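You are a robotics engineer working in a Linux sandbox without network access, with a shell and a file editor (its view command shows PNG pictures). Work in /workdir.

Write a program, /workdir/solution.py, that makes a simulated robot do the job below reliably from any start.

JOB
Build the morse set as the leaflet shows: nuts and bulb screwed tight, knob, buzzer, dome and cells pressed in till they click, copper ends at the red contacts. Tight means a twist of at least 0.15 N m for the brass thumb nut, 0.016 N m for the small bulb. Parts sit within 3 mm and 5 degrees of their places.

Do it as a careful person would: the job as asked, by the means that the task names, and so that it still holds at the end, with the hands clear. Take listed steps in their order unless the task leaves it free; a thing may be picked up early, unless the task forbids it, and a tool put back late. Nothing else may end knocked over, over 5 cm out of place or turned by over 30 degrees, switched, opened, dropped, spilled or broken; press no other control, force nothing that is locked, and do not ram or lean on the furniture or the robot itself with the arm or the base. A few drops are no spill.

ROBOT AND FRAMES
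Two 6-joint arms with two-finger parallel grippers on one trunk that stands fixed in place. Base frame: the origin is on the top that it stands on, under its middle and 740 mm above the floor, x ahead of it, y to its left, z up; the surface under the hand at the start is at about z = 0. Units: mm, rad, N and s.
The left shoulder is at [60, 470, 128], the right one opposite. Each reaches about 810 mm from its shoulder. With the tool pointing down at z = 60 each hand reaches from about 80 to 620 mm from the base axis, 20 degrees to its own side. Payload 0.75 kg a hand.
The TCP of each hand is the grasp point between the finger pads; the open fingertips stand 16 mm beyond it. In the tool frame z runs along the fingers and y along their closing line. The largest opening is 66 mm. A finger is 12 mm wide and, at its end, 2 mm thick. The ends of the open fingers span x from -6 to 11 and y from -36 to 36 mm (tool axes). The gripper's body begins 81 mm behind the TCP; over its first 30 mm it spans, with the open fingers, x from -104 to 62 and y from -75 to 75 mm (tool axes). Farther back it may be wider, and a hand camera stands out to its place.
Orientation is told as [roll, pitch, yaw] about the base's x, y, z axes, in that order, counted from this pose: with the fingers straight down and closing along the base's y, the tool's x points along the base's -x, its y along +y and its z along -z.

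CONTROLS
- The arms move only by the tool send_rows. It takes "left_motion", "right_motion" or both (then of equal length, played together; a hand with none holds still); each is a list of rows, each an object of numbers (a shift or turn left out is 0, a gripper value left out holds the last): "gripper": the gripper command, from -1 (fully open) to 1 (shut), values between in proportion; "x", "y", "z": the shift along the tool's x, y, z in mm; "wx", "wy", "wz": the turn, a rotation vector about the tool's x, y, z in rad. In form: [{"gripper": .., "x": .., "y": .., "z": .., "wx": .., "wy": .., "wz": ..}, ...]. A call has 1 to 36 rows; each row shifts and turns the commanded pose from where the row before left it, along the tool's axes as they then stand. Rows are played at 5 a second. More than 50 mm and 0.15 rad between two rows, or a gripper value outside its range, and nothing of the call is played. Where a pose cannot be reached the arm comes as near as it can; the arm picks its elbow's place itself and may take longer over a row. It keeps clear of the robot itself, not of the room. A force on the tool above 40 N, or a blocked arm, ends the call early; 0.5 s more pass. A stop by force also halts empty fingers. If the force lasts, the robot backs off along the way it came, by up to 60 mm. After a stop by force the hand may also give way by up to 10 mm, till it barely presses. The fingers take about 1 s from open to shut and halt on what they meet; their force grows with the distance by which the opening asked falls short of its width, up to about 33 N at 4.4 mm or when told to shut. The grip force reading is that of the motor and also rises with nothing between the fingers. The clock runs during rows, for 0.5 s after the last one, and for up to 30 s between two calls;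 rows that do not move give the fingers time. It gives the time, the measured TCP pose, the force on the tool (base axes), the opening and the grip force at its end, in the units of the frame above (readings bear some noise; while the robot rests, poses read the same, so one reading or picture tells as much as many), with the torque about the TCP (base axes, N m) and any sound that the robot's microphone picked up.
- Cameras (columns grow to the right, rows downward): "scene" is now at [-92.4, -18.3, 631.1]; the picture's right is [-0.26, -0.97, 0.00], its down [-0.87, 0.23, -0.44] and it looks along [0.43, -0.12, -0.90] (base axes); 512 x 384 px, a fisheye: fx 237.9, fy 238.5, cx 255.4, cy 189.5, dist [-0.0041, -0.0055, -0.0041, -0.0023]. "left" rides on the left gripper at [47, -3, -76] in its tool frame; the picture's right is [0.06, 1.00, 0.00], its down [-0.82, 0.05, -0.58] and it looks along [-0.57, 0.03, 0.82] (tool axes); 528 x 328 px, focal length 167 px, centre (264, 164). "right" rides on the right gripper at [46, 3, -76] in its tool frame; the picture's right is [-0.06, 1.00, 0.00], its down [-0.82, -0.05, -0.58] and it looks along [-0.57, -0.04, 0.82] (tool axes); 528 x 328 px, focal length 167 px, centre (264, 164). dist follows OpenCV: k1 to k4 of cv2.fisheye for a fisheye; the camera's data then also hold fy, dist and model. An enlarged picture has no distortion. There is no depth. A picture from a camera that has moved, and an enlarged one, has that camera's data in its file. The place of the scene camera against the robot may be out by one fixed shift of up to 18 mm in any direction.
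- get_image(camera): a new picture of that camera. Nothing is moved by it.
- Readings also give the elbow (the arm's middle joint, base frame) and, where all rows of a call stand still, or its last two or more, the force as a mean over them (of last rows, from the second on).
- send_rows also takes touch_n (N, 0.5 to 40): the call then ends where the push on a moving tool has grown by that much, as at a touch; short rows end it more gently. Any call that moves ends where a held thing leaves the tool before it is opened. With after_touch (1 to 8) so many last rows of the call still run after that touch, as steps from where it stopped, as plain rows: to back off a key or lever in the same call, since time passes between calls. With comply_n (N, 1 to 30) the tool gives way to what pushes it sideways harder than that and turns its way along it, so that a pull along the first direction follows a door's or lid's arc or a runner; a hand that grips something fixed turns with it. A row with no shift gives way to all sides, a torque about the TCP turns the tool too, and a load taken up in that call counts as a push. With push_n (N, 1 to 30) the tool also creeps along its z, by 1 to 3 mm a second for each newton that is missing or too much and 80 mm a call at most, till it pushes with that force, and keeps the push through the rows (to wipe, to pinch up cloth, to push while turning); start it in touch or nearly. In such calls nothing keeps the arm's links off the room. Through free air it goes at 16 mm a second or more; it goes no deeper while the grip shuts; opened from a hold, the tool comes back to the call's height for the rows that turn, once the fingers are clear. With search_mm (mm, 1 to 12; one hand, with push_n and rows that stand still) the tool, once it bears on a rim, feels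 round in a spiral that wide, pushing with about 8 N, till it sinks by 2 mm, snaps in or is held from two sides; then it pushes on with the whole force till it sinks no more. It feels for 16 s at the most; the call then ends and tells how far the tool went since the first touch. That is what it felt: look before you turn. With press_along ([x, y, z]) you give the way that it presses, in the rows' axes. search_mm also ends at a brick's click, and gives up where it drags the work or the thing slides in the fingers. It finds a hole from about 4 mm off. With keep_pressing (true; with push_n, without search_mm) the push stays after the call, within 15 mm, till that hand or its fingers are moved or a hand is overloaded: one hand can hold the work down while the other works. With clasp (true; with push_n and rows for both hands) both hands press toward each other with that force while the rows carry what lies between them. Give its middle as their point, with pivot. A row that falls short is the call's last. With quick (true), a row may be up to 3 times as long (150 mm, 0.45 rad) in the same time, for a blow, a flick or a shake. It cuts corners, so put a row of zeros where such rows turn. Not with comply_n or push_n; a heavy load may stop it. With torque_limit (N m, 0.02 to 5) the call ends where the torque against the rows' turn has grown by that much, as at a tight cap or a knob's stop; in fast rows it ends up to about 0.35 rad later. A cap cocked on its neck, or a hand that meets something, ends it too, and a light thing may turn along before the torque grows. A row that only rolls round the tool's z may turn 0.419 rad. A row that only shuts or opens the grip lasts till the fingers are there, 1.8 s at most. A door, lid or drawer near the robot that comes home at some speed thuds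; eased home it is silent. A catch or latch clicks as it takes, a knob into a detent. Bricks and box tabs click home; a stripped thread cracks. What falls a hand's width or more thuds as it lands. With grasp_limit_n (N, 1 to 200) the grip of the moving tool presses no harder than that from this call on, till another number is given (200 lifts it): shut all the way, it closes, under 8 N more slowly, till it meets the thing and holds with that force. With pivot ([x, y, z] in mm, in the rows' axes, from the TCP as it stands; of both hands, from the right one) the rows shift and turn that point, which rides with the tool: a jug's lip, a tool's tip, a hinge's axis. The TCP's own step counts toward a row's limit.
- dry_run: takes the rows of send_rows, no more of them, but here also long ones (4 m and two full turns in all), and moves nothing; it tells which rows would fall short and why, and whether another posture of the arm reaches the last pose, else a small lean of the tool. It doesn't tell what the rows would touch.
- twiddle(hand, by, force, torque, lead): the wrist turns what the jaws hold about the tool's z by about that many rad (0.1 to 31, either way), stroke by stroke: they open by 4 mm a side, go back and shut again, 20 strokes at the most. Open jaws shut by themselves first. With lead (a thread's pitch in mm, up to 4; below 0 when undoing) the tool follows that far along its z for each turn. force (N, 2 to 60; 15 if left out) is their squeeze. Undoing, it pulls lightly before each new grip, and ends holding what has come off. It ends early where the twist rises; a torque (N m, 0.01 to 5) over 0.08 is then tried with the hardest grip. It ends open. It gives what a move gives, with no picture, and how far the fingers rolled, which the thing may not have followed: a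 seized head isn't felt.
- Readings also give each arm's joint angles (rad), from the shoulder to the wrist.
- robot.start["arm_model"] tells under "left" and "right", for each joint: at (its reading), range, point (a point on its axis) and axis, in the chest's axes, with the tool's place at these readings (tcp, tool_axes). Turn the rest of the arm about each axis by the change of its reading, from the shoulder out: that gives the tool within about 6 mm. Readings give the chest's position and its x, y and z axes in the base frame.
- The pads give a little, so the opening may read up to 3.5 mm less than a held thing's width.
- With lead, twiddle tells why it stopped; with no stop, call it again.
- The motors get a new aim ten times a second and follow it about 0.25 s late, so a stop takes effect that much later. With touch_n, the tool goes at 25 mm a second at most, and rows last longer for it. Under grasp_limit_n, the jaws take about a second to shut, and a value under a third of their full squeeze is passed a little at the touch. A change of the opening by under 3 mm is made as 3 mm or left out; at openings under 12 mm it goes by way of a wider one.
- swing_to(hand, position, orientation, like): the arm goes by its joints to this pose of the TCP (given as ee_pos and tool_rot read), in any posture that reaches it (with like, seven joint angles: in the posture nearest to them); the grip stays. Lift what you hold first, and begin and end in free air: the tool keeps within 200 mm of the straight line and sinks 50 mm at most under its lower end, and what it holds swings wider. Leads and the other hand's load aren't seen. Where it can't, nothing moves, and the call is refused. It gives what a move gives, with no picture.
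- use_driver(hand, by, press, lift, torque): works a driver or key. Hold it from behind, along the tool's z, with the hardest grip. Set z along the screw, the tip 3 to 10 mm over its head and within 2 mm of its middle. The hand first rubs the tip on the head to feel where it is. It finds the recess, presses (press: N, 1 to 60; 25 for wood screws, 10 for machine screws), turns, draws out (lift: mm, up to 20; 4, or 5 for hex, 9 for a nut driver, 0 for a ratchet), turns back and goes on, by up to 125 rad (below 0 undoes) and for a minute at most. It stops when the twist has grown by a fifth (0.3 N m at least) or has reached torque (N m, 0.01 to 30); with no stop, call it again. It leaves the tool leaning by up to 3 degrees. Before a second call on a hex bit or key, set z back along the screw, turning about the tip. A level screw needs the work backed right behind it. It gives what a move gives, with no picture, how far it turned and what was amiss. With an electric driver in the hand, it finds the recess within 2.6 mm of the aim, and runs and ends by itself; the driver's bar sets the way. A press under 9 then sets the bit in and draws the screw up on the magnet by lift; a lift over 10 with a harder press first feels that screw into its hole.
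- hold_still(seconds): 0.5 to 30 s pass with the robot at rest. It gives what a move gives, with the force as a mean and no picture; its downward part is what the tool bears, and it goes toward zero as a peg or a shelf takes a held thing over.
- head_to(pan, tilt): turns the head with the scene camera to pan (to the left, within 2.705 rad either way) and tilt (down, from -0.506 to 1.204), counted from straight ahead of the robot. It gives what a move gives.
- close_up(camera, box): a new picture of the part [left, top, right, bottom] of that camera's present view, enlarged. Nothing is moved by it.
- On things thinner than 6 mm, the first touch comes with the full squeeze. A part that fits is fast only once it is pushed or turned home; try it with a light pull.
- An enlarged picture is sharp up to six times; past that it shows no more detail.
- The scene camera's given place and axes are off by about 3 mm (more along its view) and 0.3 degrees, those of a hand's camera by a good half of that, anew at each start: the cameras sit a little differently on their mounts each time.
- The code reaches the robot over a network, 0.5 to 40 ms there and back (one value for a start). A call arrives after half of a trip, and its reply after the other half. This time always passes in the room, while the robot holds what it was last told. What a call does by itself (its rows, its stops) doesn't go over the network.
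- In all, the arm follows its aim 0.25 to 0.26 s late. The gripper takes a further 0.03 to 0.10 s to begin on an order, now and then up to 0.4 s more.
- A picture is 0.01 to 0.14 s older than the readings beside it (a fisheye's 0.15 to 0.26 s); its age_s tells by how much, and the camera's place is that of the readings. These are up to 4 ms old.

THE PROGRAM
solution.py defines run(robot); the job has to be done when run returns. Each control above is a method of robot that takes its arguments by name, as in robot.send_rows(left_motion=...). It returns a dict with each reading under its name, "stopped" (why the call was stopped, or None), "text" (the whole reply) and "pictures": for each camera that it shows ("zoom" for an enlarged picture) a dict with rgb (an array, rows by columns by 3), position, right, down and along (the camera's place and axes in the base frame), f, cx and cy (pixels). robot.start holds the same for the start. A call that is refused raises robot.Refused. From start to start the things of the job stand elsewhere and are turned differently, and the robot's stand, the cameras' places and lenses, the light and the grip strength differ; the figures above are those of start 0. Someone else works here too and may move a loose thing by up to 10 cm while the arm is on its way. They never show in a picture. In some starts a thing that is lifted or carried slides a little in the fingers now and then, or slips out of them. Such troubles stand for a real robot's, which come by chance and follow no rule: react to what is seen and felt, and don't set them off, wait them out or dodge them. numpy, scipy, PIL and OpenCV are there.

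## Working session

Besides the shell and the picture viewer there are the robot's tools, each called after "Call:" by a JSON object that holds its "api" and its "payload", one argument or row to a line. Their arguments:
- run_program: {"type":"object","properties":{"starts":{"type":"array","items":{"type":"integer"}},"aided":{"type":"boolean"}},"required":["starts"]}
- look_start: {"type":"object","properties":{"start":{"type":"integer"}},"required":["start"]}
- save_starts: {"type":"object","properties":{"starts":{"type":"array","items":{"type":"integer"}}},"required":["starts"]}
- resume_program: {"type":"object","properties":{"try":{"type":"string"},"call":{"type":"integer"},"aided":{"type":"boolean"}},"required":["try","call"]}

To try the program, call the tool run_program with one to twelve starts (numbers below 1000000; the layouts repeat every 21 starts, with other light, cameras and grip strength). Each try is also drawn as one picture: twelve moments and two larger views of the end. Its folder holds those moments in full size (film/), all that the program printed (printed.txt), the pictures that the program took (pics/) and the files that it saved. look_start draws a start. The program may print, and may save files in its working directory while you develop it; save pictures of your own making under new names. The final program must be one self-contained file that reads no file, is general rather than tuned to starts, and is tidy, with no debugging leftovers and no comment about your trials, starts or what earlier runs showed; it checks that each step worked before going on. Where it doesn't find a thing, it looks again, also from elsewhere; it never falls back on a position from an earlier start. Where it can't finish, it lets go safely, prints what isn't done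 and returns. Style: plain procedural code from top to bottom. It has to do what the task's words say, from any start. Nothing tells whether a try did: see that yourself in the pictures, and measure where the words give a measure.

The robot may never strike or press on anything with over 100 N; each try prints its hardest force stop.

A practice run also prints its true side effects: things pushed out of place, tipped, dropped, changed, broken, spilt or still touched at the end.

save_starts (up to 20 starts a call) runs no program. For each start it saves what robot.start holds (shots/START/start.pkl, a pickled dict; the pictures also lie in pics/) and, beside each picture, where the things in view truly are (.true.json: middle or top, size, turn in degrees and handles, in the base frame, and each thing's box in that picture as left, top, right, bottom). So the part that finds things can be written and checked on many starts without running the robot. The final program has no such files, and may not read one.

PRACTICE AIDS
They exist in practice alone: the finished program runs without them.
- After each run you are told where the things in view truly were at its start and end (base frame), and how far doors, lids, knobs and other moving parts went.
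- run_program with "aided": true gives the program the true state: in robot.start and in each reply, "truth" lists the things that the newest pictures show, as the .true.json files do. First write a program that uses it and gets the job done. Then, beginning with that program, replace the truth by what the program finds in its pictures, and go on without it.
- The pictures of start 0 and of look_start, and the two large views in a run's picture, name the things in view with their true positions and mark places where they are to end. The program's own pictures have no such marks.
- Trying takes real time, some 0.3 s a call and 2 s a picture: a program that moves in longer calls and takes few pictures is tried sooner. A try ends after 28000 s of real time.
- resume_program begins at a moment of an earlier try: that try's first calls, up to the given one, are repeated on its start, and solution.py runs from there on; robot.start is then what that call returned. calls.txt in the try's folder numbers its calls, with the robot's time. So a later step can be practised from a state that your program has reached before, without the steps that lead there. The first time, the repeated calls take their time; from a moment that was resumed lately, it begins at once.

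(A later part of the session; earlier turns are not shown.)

```bash
cd /workdir && ls && wc -l dev/*.py
```

```text
dev
pics
runs
shots
solution.py
start0
tmp
   289 dev/arm.py
    54 dev/ba.py
    46 dev/ba2.py
    27 dev/boardp.py
    18 dev/build.py
    20 dev/dbg.py
    93 dev/exp.py
   207 dev/find.py
   452 dev/job.py
    40 dev/kin.py
   119 dev/plan.py
    12 dev/plot.py
   143 dev/see.py
   115 dev/shapes.py
    20 dev/t1.py
    36 dev/t10.py
    49 dev/t11.py
    11 dev/t2.py
    25 dev/t3.py
    28 dev/t4.py
    16 dev/t5.py
    15 dev/t6.py
     8 dev/t7.py
    30 dev/t8.py
    22 dev/t9.py
   285 dev/vis.py
    41 dev/x0.py
  2221 total
```

```bash
cd /workdir && cat dev/head.txt dev/vis.py dev/shapes.py
```

```text
"""Builds the morse set in the leaflet's order.

The head's camera finds the board and the parts; the hands' cameras measure them closely by fitting edge models.
Every part is picked up, sighted over its seat, lowered, pressed or screwed home, and checked."""
import numpy as np
import cv2
from scipy.optimize import linprog
from scipy.spatial import ConvexHull
from scipy.spatial.transform import Rotation


# ---------------------------------------------------------------- poses

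def pose(position=(0, 0, 0), rotation=None):
    T = np.eye(4)
    T[:3, 3] = position
    if rotation is not None:
        T[:3, :3] = rotation if np.ndim(rotation) == 2 else Rotation.from_rotvec(rotation).as_matrix()
    return T


def inverse(T):
    return pose(-T[:3, :3].T @ T[:3, 3], T[:3, :3].T)


def apply(T, points):
    return np.asarray(points, float) @ T[:3, :3].T + T[:3, 3]


def nudged(T, step):
    """The pose after a shift and a turn (six numbers) along its own axes."""
    return T @ pose(step[:3], step[3:])


def gap(A, B):
    """The step that takes pose A to pose B."""
    D = inverse(A) @ B
    return np.r_[D[:3, 3], Rotation.from_matrix(D[:3, :3]).as_rotvec()]


def carried(T):
    """Turns a small step of one frame into the step of a frame that is fixed to it at T."""
    back = T[:3, :3].T
    return np.block([[back, back @ np.cross(np.eye(3), T[:3, 3]).T], [np.zeros((3, 3)), back]])


def unit(v):
    v = np.asarray(v, float)
    return v / np.maximum(np.linalg.norm(v, axis=-1, keepdims=True), 1e-12)


def camera_pose(picture):
    axes = np.column_stack([picture['right'], picture['down'], picture['along']])
    return pose(picture['position'], Rotation.from_matrix(axes).as_matrix())


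# ---------------------------------------------------------------- shapes made of convex solids

COLOURS = {'wood': (178, 127, 72), 'table': (168, 148, 108), 'grey': (152, 154, 153), 'brass': (180, 136, 36),
           'dark': (55, 54, 52), 'black': (15, 15, 15), 'white': (220, 214, 202), 'red': (168, 35, 31),
           'green': (55, 95, 52), 'blue': (44, 70, 126), 'copper': (160, 94, 54), 'glass': (210, 204, 186),
           'any': (0, 0, 0)}
MATERIALS = list(COLOURS)
PALETTE = np.array(list(COLOURS.values()), float)
ANY, BRASS, DARK, BLACK, GLASS = (MATERIALS.index(name) for name in ('any', 'brass', 'dark', 'black', 'glass'))


def solid(material, corners, trust=1.0, creases=False):
    """A convex solid with its faces and with points all along its edges."""
    corners = np.asarray(corners, float)
    hull = ConvexHull(corners)
    planes = hull.equations
    pairs = [(a, b) for a in range(len(planes)) for b in hull.neighbors[a]
             if a < b and planes[a, :3] @ planes[b, :3] < 1 - 1e-7]
    ends = np.array([sorted(set(hull.simplices[a]) & set(hull.simplices[b])) for a, b in pairs])
    order = np.lexsort(ends.T)
    ends, pairs = ends[order], np.array(pairs)[order]
    start, span = corners[ends[:, 0]], corners[ends[:, 1]] - corners[ends[:, 0]]
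    count = np.ceil(np.linalg.norm(span, axis=1) / 0.937).astype(int)
    edge = np.repeat(np.arange(len(ends)), count)
    part = np.concatenate([(np.arange(n) + 0.5) / n for n in count])
    normals = planes[pairs[edge]][:, :, :3]
    middle = (corners.min(0) + corners.max(0)) / 2
    return {'material': MATERIALS.index(material), 'trust': trust, 'planes': np.unique(planes.round(6), axis=0),
            'middle': middle, 'radius': np.linalg.norm(corners - middle, axis=1).max(), 'corners': corners,
            'points': start[edge] + part[:, None] * span[edge], 'tangents': unit(span)[edge], 'normals': normals,
            'sharp': creases & ((normals[:, 0] * normals[:, 1]).sum(1) < 0.75)}


def box(material, xs, ys, zs, **options):
    return solid(material, [(x, y, z) for x in xs for y in ys for z in zs], **options)


def lathe(material, profile, at=(0, 0), sides=40, **options):
    """A turned solid about an upright axis; the profile lists (radius, height)."""
    turn = np.arange(sides) * 2 * np.pi / sides
    grow = 2 / (1 + np.cos(np.pi / sides))
    return solid(material, [(at[0] + grow * r * np.cos(a), at[1] + grow * r * np.sin(a), z)
                            for r, z in profile for a in turn], **options)


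def disc(material, radius, z, at=(0, 0), **options):
    return lathe(material, [(radius, z - 0.02), (radius, z + 0.02)], at, **options)


def wire(material, path, z, radius):
    solids = []
    for a, b in zip(path, path[1:]):
        side = unit([a[1] - b[1], b[0] - a[0], 0])
        ring = [radius * (np.cos(t) * side + (0, 0, np.sin(t))) for t in np.arange(8) * np.pi / 4]
        solids.append(solid(material, [np.r_[end, z] + r for end in (a, b) for r in ring]))
    return solids


def placed(shape, T, trust):
    """The shape at this pose, as a piece of a larger shape."""
    return [solid(MATERIALS[s['material']], apply(T, s['corners']), trust * s['trust'], s['sharp'].any()) for s in shape]


def corners_of(shape, T):
    return apply(T, np.concatenate([s['corners'] for s in shape]))


def middle_of(shape, T):
    corners = corners_of(shape, np.eye(4))
    return apply(T, (corners.min(0) + corners.max(0)) / 2)


def cast_rays(bodies, rays):
    """For rays from the camera: depth, material and solid of the first hit among (shape, pose) pairs."""
    depth = np.full(len(rays), np.inf)
    material = np.full(len(rays), ANY)
    owner = np.full(len(rays), -1)
    for shape, T in bodies:
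        eye, way = inverse(T)[:3, 3], rays @ T[:3, :3]
        heading = unit(way)
        for s in shape:
            to = s['middle'] - eye
            near = np.flatnonzero(to @ to - (heading @ to) ** 2 < s['radius'] ** 2)
            if not len(near):
                continue
            slope = way[near] @ s['planes'][:, :3].T
            slope[np.abs(slope) < 1e-12] = 1e-12
            t = -(s['planes'][:, :3] @ eye + s['planes'][:, 3]) / slope
            enter, leave = np.where(slope < 0, t, 0).max(1), np.where(slope > 0, t, np.inf).min(1)
            hit = (enter < leave) & (enter < depth[near])
            depth[near[hit]], material[near[hit]], owner[near[hit]] = enter[hit], s['material'], id(s)
    return depth, material, owner


# ---------------------------------------------------------------- fitting a shape to pictures

def project(picture, points):
    return picture['f'] * points[..., :2] / np.maximum(points[..., 2:], 1e-6) + (picture['cx'], picture['cy'])


def rays_at(picture, pixels):
    flat = (np.asarray(pixels, float) - (picture['cx'], picture['cy'])) / picture['f']
    return np.concatenate([flat, np.ones_like(flat[..., :1])], -1)


def colours_at(picture, pixels):
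    if 'smooth' not in picture:
        picture['smooth'] = cv2.GaussianBlur(picture['rgb'].astype(np.float32), (0, 0), 0.6)
    return cv2.remap(picture['smooth'], (pixels - 0.5).astype(np.float32), None, cv2.INTER_LINEAR,
                     borderMode=cv2.BORDER_REPLICATE)


def contrast(a, b):
    """The step from colour a to colour b, as brightness and two hues, whatever the light."""
    return (b - a) / (a + b + 30) @ np.array([[0.33, 1, -0.5], [0.34, 0, 1], [0.33, -1, -0.5]], np.float32)


def outline(picture, shape, T, others=(), spacing=4.0):
    """Points on the shape's edges that this picture should show, with the colour step across each."""
    eye = inverse(T)[:3, 3]
    chosen = []
    for number, s in enumerate(shape):
        if s['trust'] > 0:
            facing = np.einsum('nij,nj->ni', s['normals'], eye - s['points']) > 0
            keep = np.flatnonzero((facing[:, 0] != facing[:, 1]) | (s['sharp'] & facing[:, 0]))
            chosen.append(np.column_stack([s['points'][keep], s['tangents'][keep],
                                           np.tile((number, s['trust']), (len(keep), 1)), keep]))
    chosen = np.concatenate(chosen)
    seen = apply(T, chosen[:, :3])
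    pixels = project(picture, seen)
    along = project(picture, seen + 0.1 * chosen[:, 3:6] @ T[:3, :3].T) - pixels
    size = picture['rgb'].shape[1::-1]
    keep = np.flatnonzero((seen[:, 2] > 15) & (pixels > 4).all(1) & (pixels < np.subtract(size, 4)).all(1)
                          & (np.linalg.norm(along, axis=1) > 0.02 * picture['f'] / np.abs(seen[:, 2])))
    across = unit(along)[:, ::-1] * (1, -1)
    cells = np.column_stack([pixels // spacing, chosen[:, 6], chosen[:, 2] // 1.5])[keep]
    keep = keep[np.unique(cells, axis=0, return_index=True)[1]]
    chosen, seen, pixels, across = chosen[keep], seen[keep], pixels[keep], across[keep]
    reach = np.maximum(1.0, 0.25 * picture['f'] / seen[:, 2:]) * across
    rays = rays_at(picture, np.concatenate([pixels - reach, pixels + reach, pixels]))
    depth, material, owner = (v.reshape(3, -1) for v in cast_rays([(shape, T), *others], rays))
    own = owner[:2] == np.array([id(s) for s in shape])[chosen[:, 6].astype(int)]
    alike = material[0] == material[1]
    keep = own.any(0) & (depth[2] > seen[:, 2] - 1.0) & (own.all(0) | ~alike)
    step = contrast(PALETTE[material[0]], PALETTE[material[1]])
    step[(material[:2] == BRASS).any(0), 0] *= 0.4
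    step[alike | np.isin(material[:2], (ANY, GLASS)).any(0)] = 0
    return {'points': chosen[keep, :3], 'pixels': pixels[keep], 'across': across[keep], 'step': unit(step[keep]),
            'trust': chosen[keep, 7] * np.where(alike[keep], 0.5, 1), 'solid': chosen[keep, 6].astype(int),
            'index': chosen[keep, 8].astype(int), 'depth': seen[keep, 2]}


def edge_strength(change, step):
    expected = step.any(-1)
    return np.where(expected, (change * step).sum(-1), np.linalg.norm(change, axis=-1))


def find_edges(picture, marks, reach):
    """For each outline point: how far across the picture's edge lies (pixels), and how clear it is."""
    offsets = np.arange(-np.ceil(reach) - 3, np.ceil(reach) + 3.1, 0.5)
    line = marks['pixels'][:, None] + offsets[:, None] * marks['across'][:, None]
    side = marks['across'][:, None, ::-1] * (1, -1)
    profile = sum(colours_at(picture, line + k * side) for k in (-1, 0, 1)) / 3
    before, after = profile[:, :-4], profile[:, 4:]
    strength = edge_strength(contrast(before, after), marks['step'][:, None])
    steep = strength * (before + after + 30).mean(-1)
    offsets = offsets[2:-2]
    peak = (steep[:, 1:-1] >= steep[:, :-2]) & (steep[:, 1:-1] > steep[:, 2:])
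    merit = peak * np.tanh(strength[:, 1:-1] / 0.25) * np.exp(-0.7 * (offsets[1:-1] / reach) ** 2)
    best, row = merit.argmax(1) + 1, np.arange(len(merit))
    low, mid, high = (steep[row, best + k] for k in (-1, 0, 1))
    shift = offsets[best] + 0.25 * np.clip((high - low) / np.maximum(2 * mid - low - high, 1e-6), -1, 1)
    return shift, np.clip((strength[row, best] - 0.025) / 0.08, 0, 1) * (merit.max(1) > 0)


def edge_slopes(picture, marks, T):
    """How each outline point moves across its edge for each of the six steps of the pose."""
    seen = apply(T, marks['points'])
    lean = -(marks['across'] * seen[:, :2]).sum(1) / seen[:, 2]
    pull = (np.column_stack([marks['across'], lean]) * picture['f'] / seen[:, 2:]) @ T[:3, :3]
    return np.column_stack([pull, np.cross(marks['points'], pull)])


def fit_shape(pictures, shape, guess, spread, others=(), reaches=(4, 2, 1, 0.6, 0.6), start=None):
    """Fits a shape's pose in the camera's frame to pictures from one place.

    spread is the covariance of the guess; reaches are the search widths in mm.
    Gives the pose, the share of its outline that was found, and the fit's information matrix."""
    T = guess if start is None else start
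    prior = np.linalg.inv(spread)
    share, information = 0.0, np.zeros((6, 6))
    for reach in reaches:
        slopes, shifts, weights, noise, width, trust = [], [], [], [], [], []
        for picture in pictures:
            marks = outline(picture, shape, T, others)
            if len(marks['points']):
                scale = picture['f'] / marks['depth']
                pixels = max(1.5, reach * np.median(scale))
                shift, clear = find_edges(picture, marks, pixels)
                slopes.append(edge_slopes(picture, marks, T))
                shifts.append(shift)
                weights.append(clear * marks['trust'])
                trust.append(marks['trust'])
                noise.append(np.hypot(0.45, 0.12 * scale))
                width.append(np.full(len(shift), pixels))
        if not slopes:
            return T, 0.0, information
        J, shift, weight, noise, width, trust = map(np.concatenate, (slopes, shifts, weights, noise, width, trust))
        step, offset = np.zeros(6), gap(guess, T)
        for soften in (1.0, 0.7, 0.5, 0.35, 0.25, 0.2):
            scale = np.maximum(noise, soften * width)
            w = weight / (1 + ((shift - J @ step) / scale) ** 2) ** 2 / (2 * np.maximum(noise, 0.1 * width)) ** 2
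            information = J.T @ (w[:, None] * J)
            step = np.linalg.solve(information + prior, J.T @ (w * shift) - prior @ offset)
        share = ((weight > 0.3 * trust) * trust * (np.abs(shift - J @ step) < 2.2 * noise)).sum() / trust.sum()
        T = nudged(T, step)
    return T, share, information


def slide_shape(picture, shape, T, reach, others=(), stride=1.5):
    """The pose after the shift across the view, of up to reach pixels, that fits best; and its score."""
    marks = outline(picture, shape, T, others)
    if len(marks['points']) < 8:
        return T, 0.0
    some = np.linspace(0, len(marks['points']) - 1, min(250, len(marks['points']))).astype(int)
    grid = np.arange(-reach, reach + 0.1, stride)
    shifts = np.stack(np.meshgrid(grid, grid), -1).reshape(-1, 2)
    at, across = marks['pixels'][some, None] + shifts, 1.3 * stride * marks['across'][some, None]
    change = contrast(colours_at(picture, at - across), colours_at(picture, at + across))
    score = marks['trust'][some] @ np.tanh(edge_strength(change, marks['step'][some, None]) / 0.2)
    middle = marks['pixels'][some].mean(0)
    turn = np.cross(unit(rays_at(picture, middle)), unit(rays_at(picture, middle + shifts[score.argmax()])))
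    return pose(rotation=turn) @ T, score.max() / marks['trust'][some].sum()
from vis import *

# ---------------------------------------------------------------- the kit (mm; the board's x runs right, y ahead)

BOARD_TOP, TRAY_FLOOR, STRIP_REST = 18.0, 4.0, 16.0
STUDS = [(-95, -55), (-40, -55)]
POST, RING, SOCKET = (85, -55), (28, 40), (92, 40)
HOLDERS = [(-92, 35), (-34, 35)]


def board_shape():
    top = BOARD_TOP
    shape = [box('wood', (-124.2, 124.2), (-84.15, 84.15), (0, top - 0.5), trust=0.3),
             box('wood', (-123.2, 123.2), (-83.2, 83.2), (1, top), trust=0),
             lathe('brass', [(4.86, top), (4.86, 26.8), (4.06, 27.6)], POST, 20),
             lathe('white', [(18.9, top), (18.9, 24.05)], RING), disc('any', 15.32, 24.05, RING),
             lathe('white', [(19.87, top), (19.87, 21.8)], SOCKET),
             lathe('brass', [(11.55, 21.8), (11.55, 30.3)], SOCKET, creases=True), disc('any', 5.08, 30.3, SOCKET)]
    shape += [lathe('brass', [(2.87, top), (2.87, 36.85), (2.07, 37.65)], stud, 20) for stud in STUDS]
    for x, y in HOLDERS:
        floor, paint = 21.25, (21.25, 21.35)
        shape += [box('dark', (x - 16.3, x + 16.3), (y - 28.75, y + 28.75), (top, floor), trust=0.5),
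                  box('white', (x - 8.57, x + 8.57), (y + 11.35, y + 15.55), paint),
                  box('white', (x - 2.1, x + 2.1), (y + 4.88, y + 22.02), paint),
                  box('white', (x - 7.37, x + 7.37), (y - 14.65, y - 10.9), paint)]
        for side, end in ((-1, 'dark'), (1, 'red')):
            shape += [box('dark', (x + side * 13.65, x + side * 16.38), (y - 28.65, y + 28.65), (floor, 28.4), trust=0.5),
                      box(end, (x - 12.6, x + 12.6), (y + side * 25.9, y + side * 28.8), (floor, 38.8), trust=0.5)]
    for material, path in [('dark', [(-98, 6), (-113, -8), (-116, -30), (-112, -47)]),
                           ('dark', [(-63.9, 62), (-62.2, 9)]),
                           ('red', [(-9, 73.9), (24, 72.2)]), ('red', [(29, 72), (88, 73.9)]),
                           ('red', [(28, 60), (27.9, 69)]), ('red', [(92, 61), (91.9, 70)]),
                           ('green', [(43.5, 29.4), (58, 12), (60, -30), (81.5, -51.5)]),
                           ('green', [(75.4, 29), (66, 12), (61, -6.1)])]:
        shape += wire(material, path, top + 0.78, 0.72)
    return shape


def tray_shape(x, y):
    shape = [box('grey', (-x, x), (-y, y), (0, TRAY_FLOOR))]
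    for side in (-1, 1):
        shape += [box('grey', (-x, x), (side * y, side * (y - 3)), (TRAY_FLOOR, 13)),
                  box('grey', (side * x, side * (x - 3)), (-y, y), (TRAY_FLOOR, 13))]
    return shape


def finger_shape(opening):
    """Both fingers in the tool's frame: the wedges that are fitted, and their roots, which only hide things."""
    wedge = [(x, y, 16) for x in (-1.1, 8.9) for y in (-0.08, 1.4)] + [(x, y, -24) for x in (-15.6, 17) for y in (4, 18.8)]
    root = [(x, y, z) for x, z, inner, outer in [(-17, -24, 4, 19), (18, -24, 4, 19), (-29, -52, 6, 27), (25, -36, 5, 26),
                                                 (32, -48, 5, 25), (32, -58, 5, 25), (20, -74, 6, 25), (-20, -74, 6, 25)]
            for y in (inner, outer)]
    return [solid(material, (np.array(corners) + (0, opening / 2, 0)) * (1, side, 1), trust=trust)
            for side in (-1, 1) for material, corners, trust in (('dark', wedge, 1), ('any', root, 0))]


def lying(material, profile, **options):
    """A turned solid about the x axis; the profile lists (radius, x)."""
    return solid(material, [(x, r * np.cos(a), r * np.sin(a)) for r, x in profile for a in np.arange(40) * np.pi / 20],
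                 **options)


BOARD = board_shape()
UNDER_BOARD = [box('table', (-135, 135), (-95, 95), (-1, 0), trust=0)]
TABLE_TOP = [box('table', (-1000, 1000), (-1000, 1000), (-50, 0), trust=0)]
KEY_TRAY = tray_shape(134, 84) + [box('grey', (x - 4, x + 4), ys, (TRAY_FLOOR, top), trust=0) for x in (-60, 60)
                                  for ys, top in (((22, 25), 19), ((25, 55), STRIP_REST), ((55, 58), 19))]
LAMP_TRAY = (tray_shape(109, 84) + [box('grey', (30, 70), (y - 1.5, y + 1.5), (TRAY_FLOOR, 11), trust=0) for y in (-50, -20, 20, 50)]
             + [lathe('grey', [(1.6, TRAY_FLOOR), (1.6, 13)], (7.6 * np.cos(a) - 70, 7.6 * np.sin(a)), 6, trust=0)
                for a in np.arange(10) * np.pi / 5])
GRIPPER_BODY = [box('any', (-104, 62), (-75, 75), (-130, -81), trust=0)]
ROBOT_FEET = [((60, 470), 105), ((60, -470), 105), ((0, 0), 45)]
LEAFLET = [solid('any', [(x, y, z) for x, z in ((0, 0), (134, 265), (193, 0)) for y in (-210, 210)], trust=0)]
LEAFLET_FOOT = [box('grey', (0, 24), (-210, 210), (0, 1)), box('table', (-14, 0), (-210, 210), (0, 1))]
SHAPES = {
    'spacer': [box('dark', (-42.35, 42.35), (-10.95, 10.95), (0, 11.9), creases=True)]
              + [disc('black', 3.65, 11.9, (x, 0), sides=24) for x in (-27.5, 27.5)],
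    'strip': [box('brass', (-104.8, 104.8), (-9.7, 9.7), (0.3, 1)),
              lathe('brass', [(2.7, 1), (2.7, 9.4), (2.1, 10)], (90, 0), 20, creases=True)]
             + [disc('any', 3.68, 1, (x, 0), sides=24, trust=3) for x in (-90, -35)],
    'nut': [lathe('brass', [(12.25, 4.5), (12.22, 14.5)], creases=True), disc('black', 2.95, 14.5, sides=24),
            lathe('brass', [(5.5, 0), (5.5, 4.5)], sides=12, trust=0)],
    'knob': [lathe('dark', [(9.85, 0), (9.85, 8)]), lathe('dark', [(12.6, 8), (14.85, 11.8), (14.85, 19.6), (13.5, 21.4)])],
    'buzzer': [lathe('dark', [(14.92, 0), (14.92, 18.5), (13.75, 19.6)]), disc('white', 11.03, 19.6),
               disc('dark', 9.4, 19.63), disc('brass', 3.2, 19.66, sides=20)],
    'bulb': [lathe('glass', [(6.55, 14), (6.55, 26.3), (6, 27.5), (3, 30)], sides=24),
             disc('any', 3.05, 30, sides=24, trust=0.4),
             lathe('glass', [(2, 0), (4.7, 2.2), (4.7, 14)], sides=24, trust=0.3)],
    'dome': [lathe('red', [(14.66, 0), (14.66, 28.3), (13.6, 32.3), (10.9, 35.2), (6, 37.5), (2, 38)])],
    'cell': [lying('blue', [(12.2, -24.4), (12.88, -23.7), (12.88, 10.7)]),
             lying('copper', [(12.88, 10.7), (12.88, 22.35), (12.2, 23.05)]),
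             lying('grey', [(3.3, 23.05), (3.3, 25.2)], trust=0.3)]}


# Where each part belongs on the board, in the leaflet's order.
SEATS = {'spacer': pose((-67.5, -55, BOARD_TOP)), 'strip': pose((-5, -55, 30)),
         'nut 1': pose((*STUDS[0], 31)), 'nut 2': pose((*STUDS[1], 31)), 'knob': pose((*POST, 31)),
         'buzzer': pose((*RING, BOARD_TOP)), 'bulb': pose((*SOCKET, 21.8)), 'dome': pose((*SOCKET, 21.8)),
         'cell 1': pose((*HOLDERS[0], 34.1), (0, 0, np.pi / 2)), 'cell 2': pose((*HOLDERS[1], 34.1), (0, 0, np.pi / 2))}

# alike: in how many turns it looks the same; turn step: of the search for it (degrees);
# tips, along: where the fingertips take it; aside: from the hand's roll axis; open, width, squeeze: the fingers;
# entry, stop: how far above its seat it first meets the board, and where it comes to bear; fix: what makes it fast;
# yaw: how the hand is best turned over the seat.
COLUMNS = ('alike', 'turn step', 'tips', 'along', 'aside', 'open', 'width', 'squeeze', 'entry', 'stop', 'fix', 'yaw')
PARTS = {sort: dict(zip(COLUMNS, values)) for sort, values in {
    'spacer': (2, 10, 3, 0, 3.5, 44, 20.8, 200, 19.7, 0, None, 0),
    'strip': (1, 3, -7, -6, 3.5, 40, 18.9, 200, 7.7, 0, None, 0),
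    'nut': (12, 360, 6.5, 0, 1.5, 40, 24.1, 200, 6.7, 5.5, 'screw', 1),
    'knob': (12, 360, 12.5, 0, 3, 46, 28.5, 200, 9, 2, 'press', -1),
    'buzzer': (12, 360, 9, 0, 3, 46, 28.5, 200, 6, 1.5, 'press', 0),
    'bulb': (12, 360, 18, 0, 1.5, 30, 12.2, 13, 8.5, 5.5, 'screw', 1),
    'dome': (12, 360, 18, 0, 3, 46, 28.2, 200, 30, 2, 'press', 0),
    'cell': (1, 15, -2.5, 0, 2.5, 42, 24.5, 200, 17.6, 8.5, 'press', 0)}.items()}
NUT_TWIST, BULB_TWIST = 0.26, 0.07  # the wrist's twist (N m), its own friction included, that shows them to be tight
```

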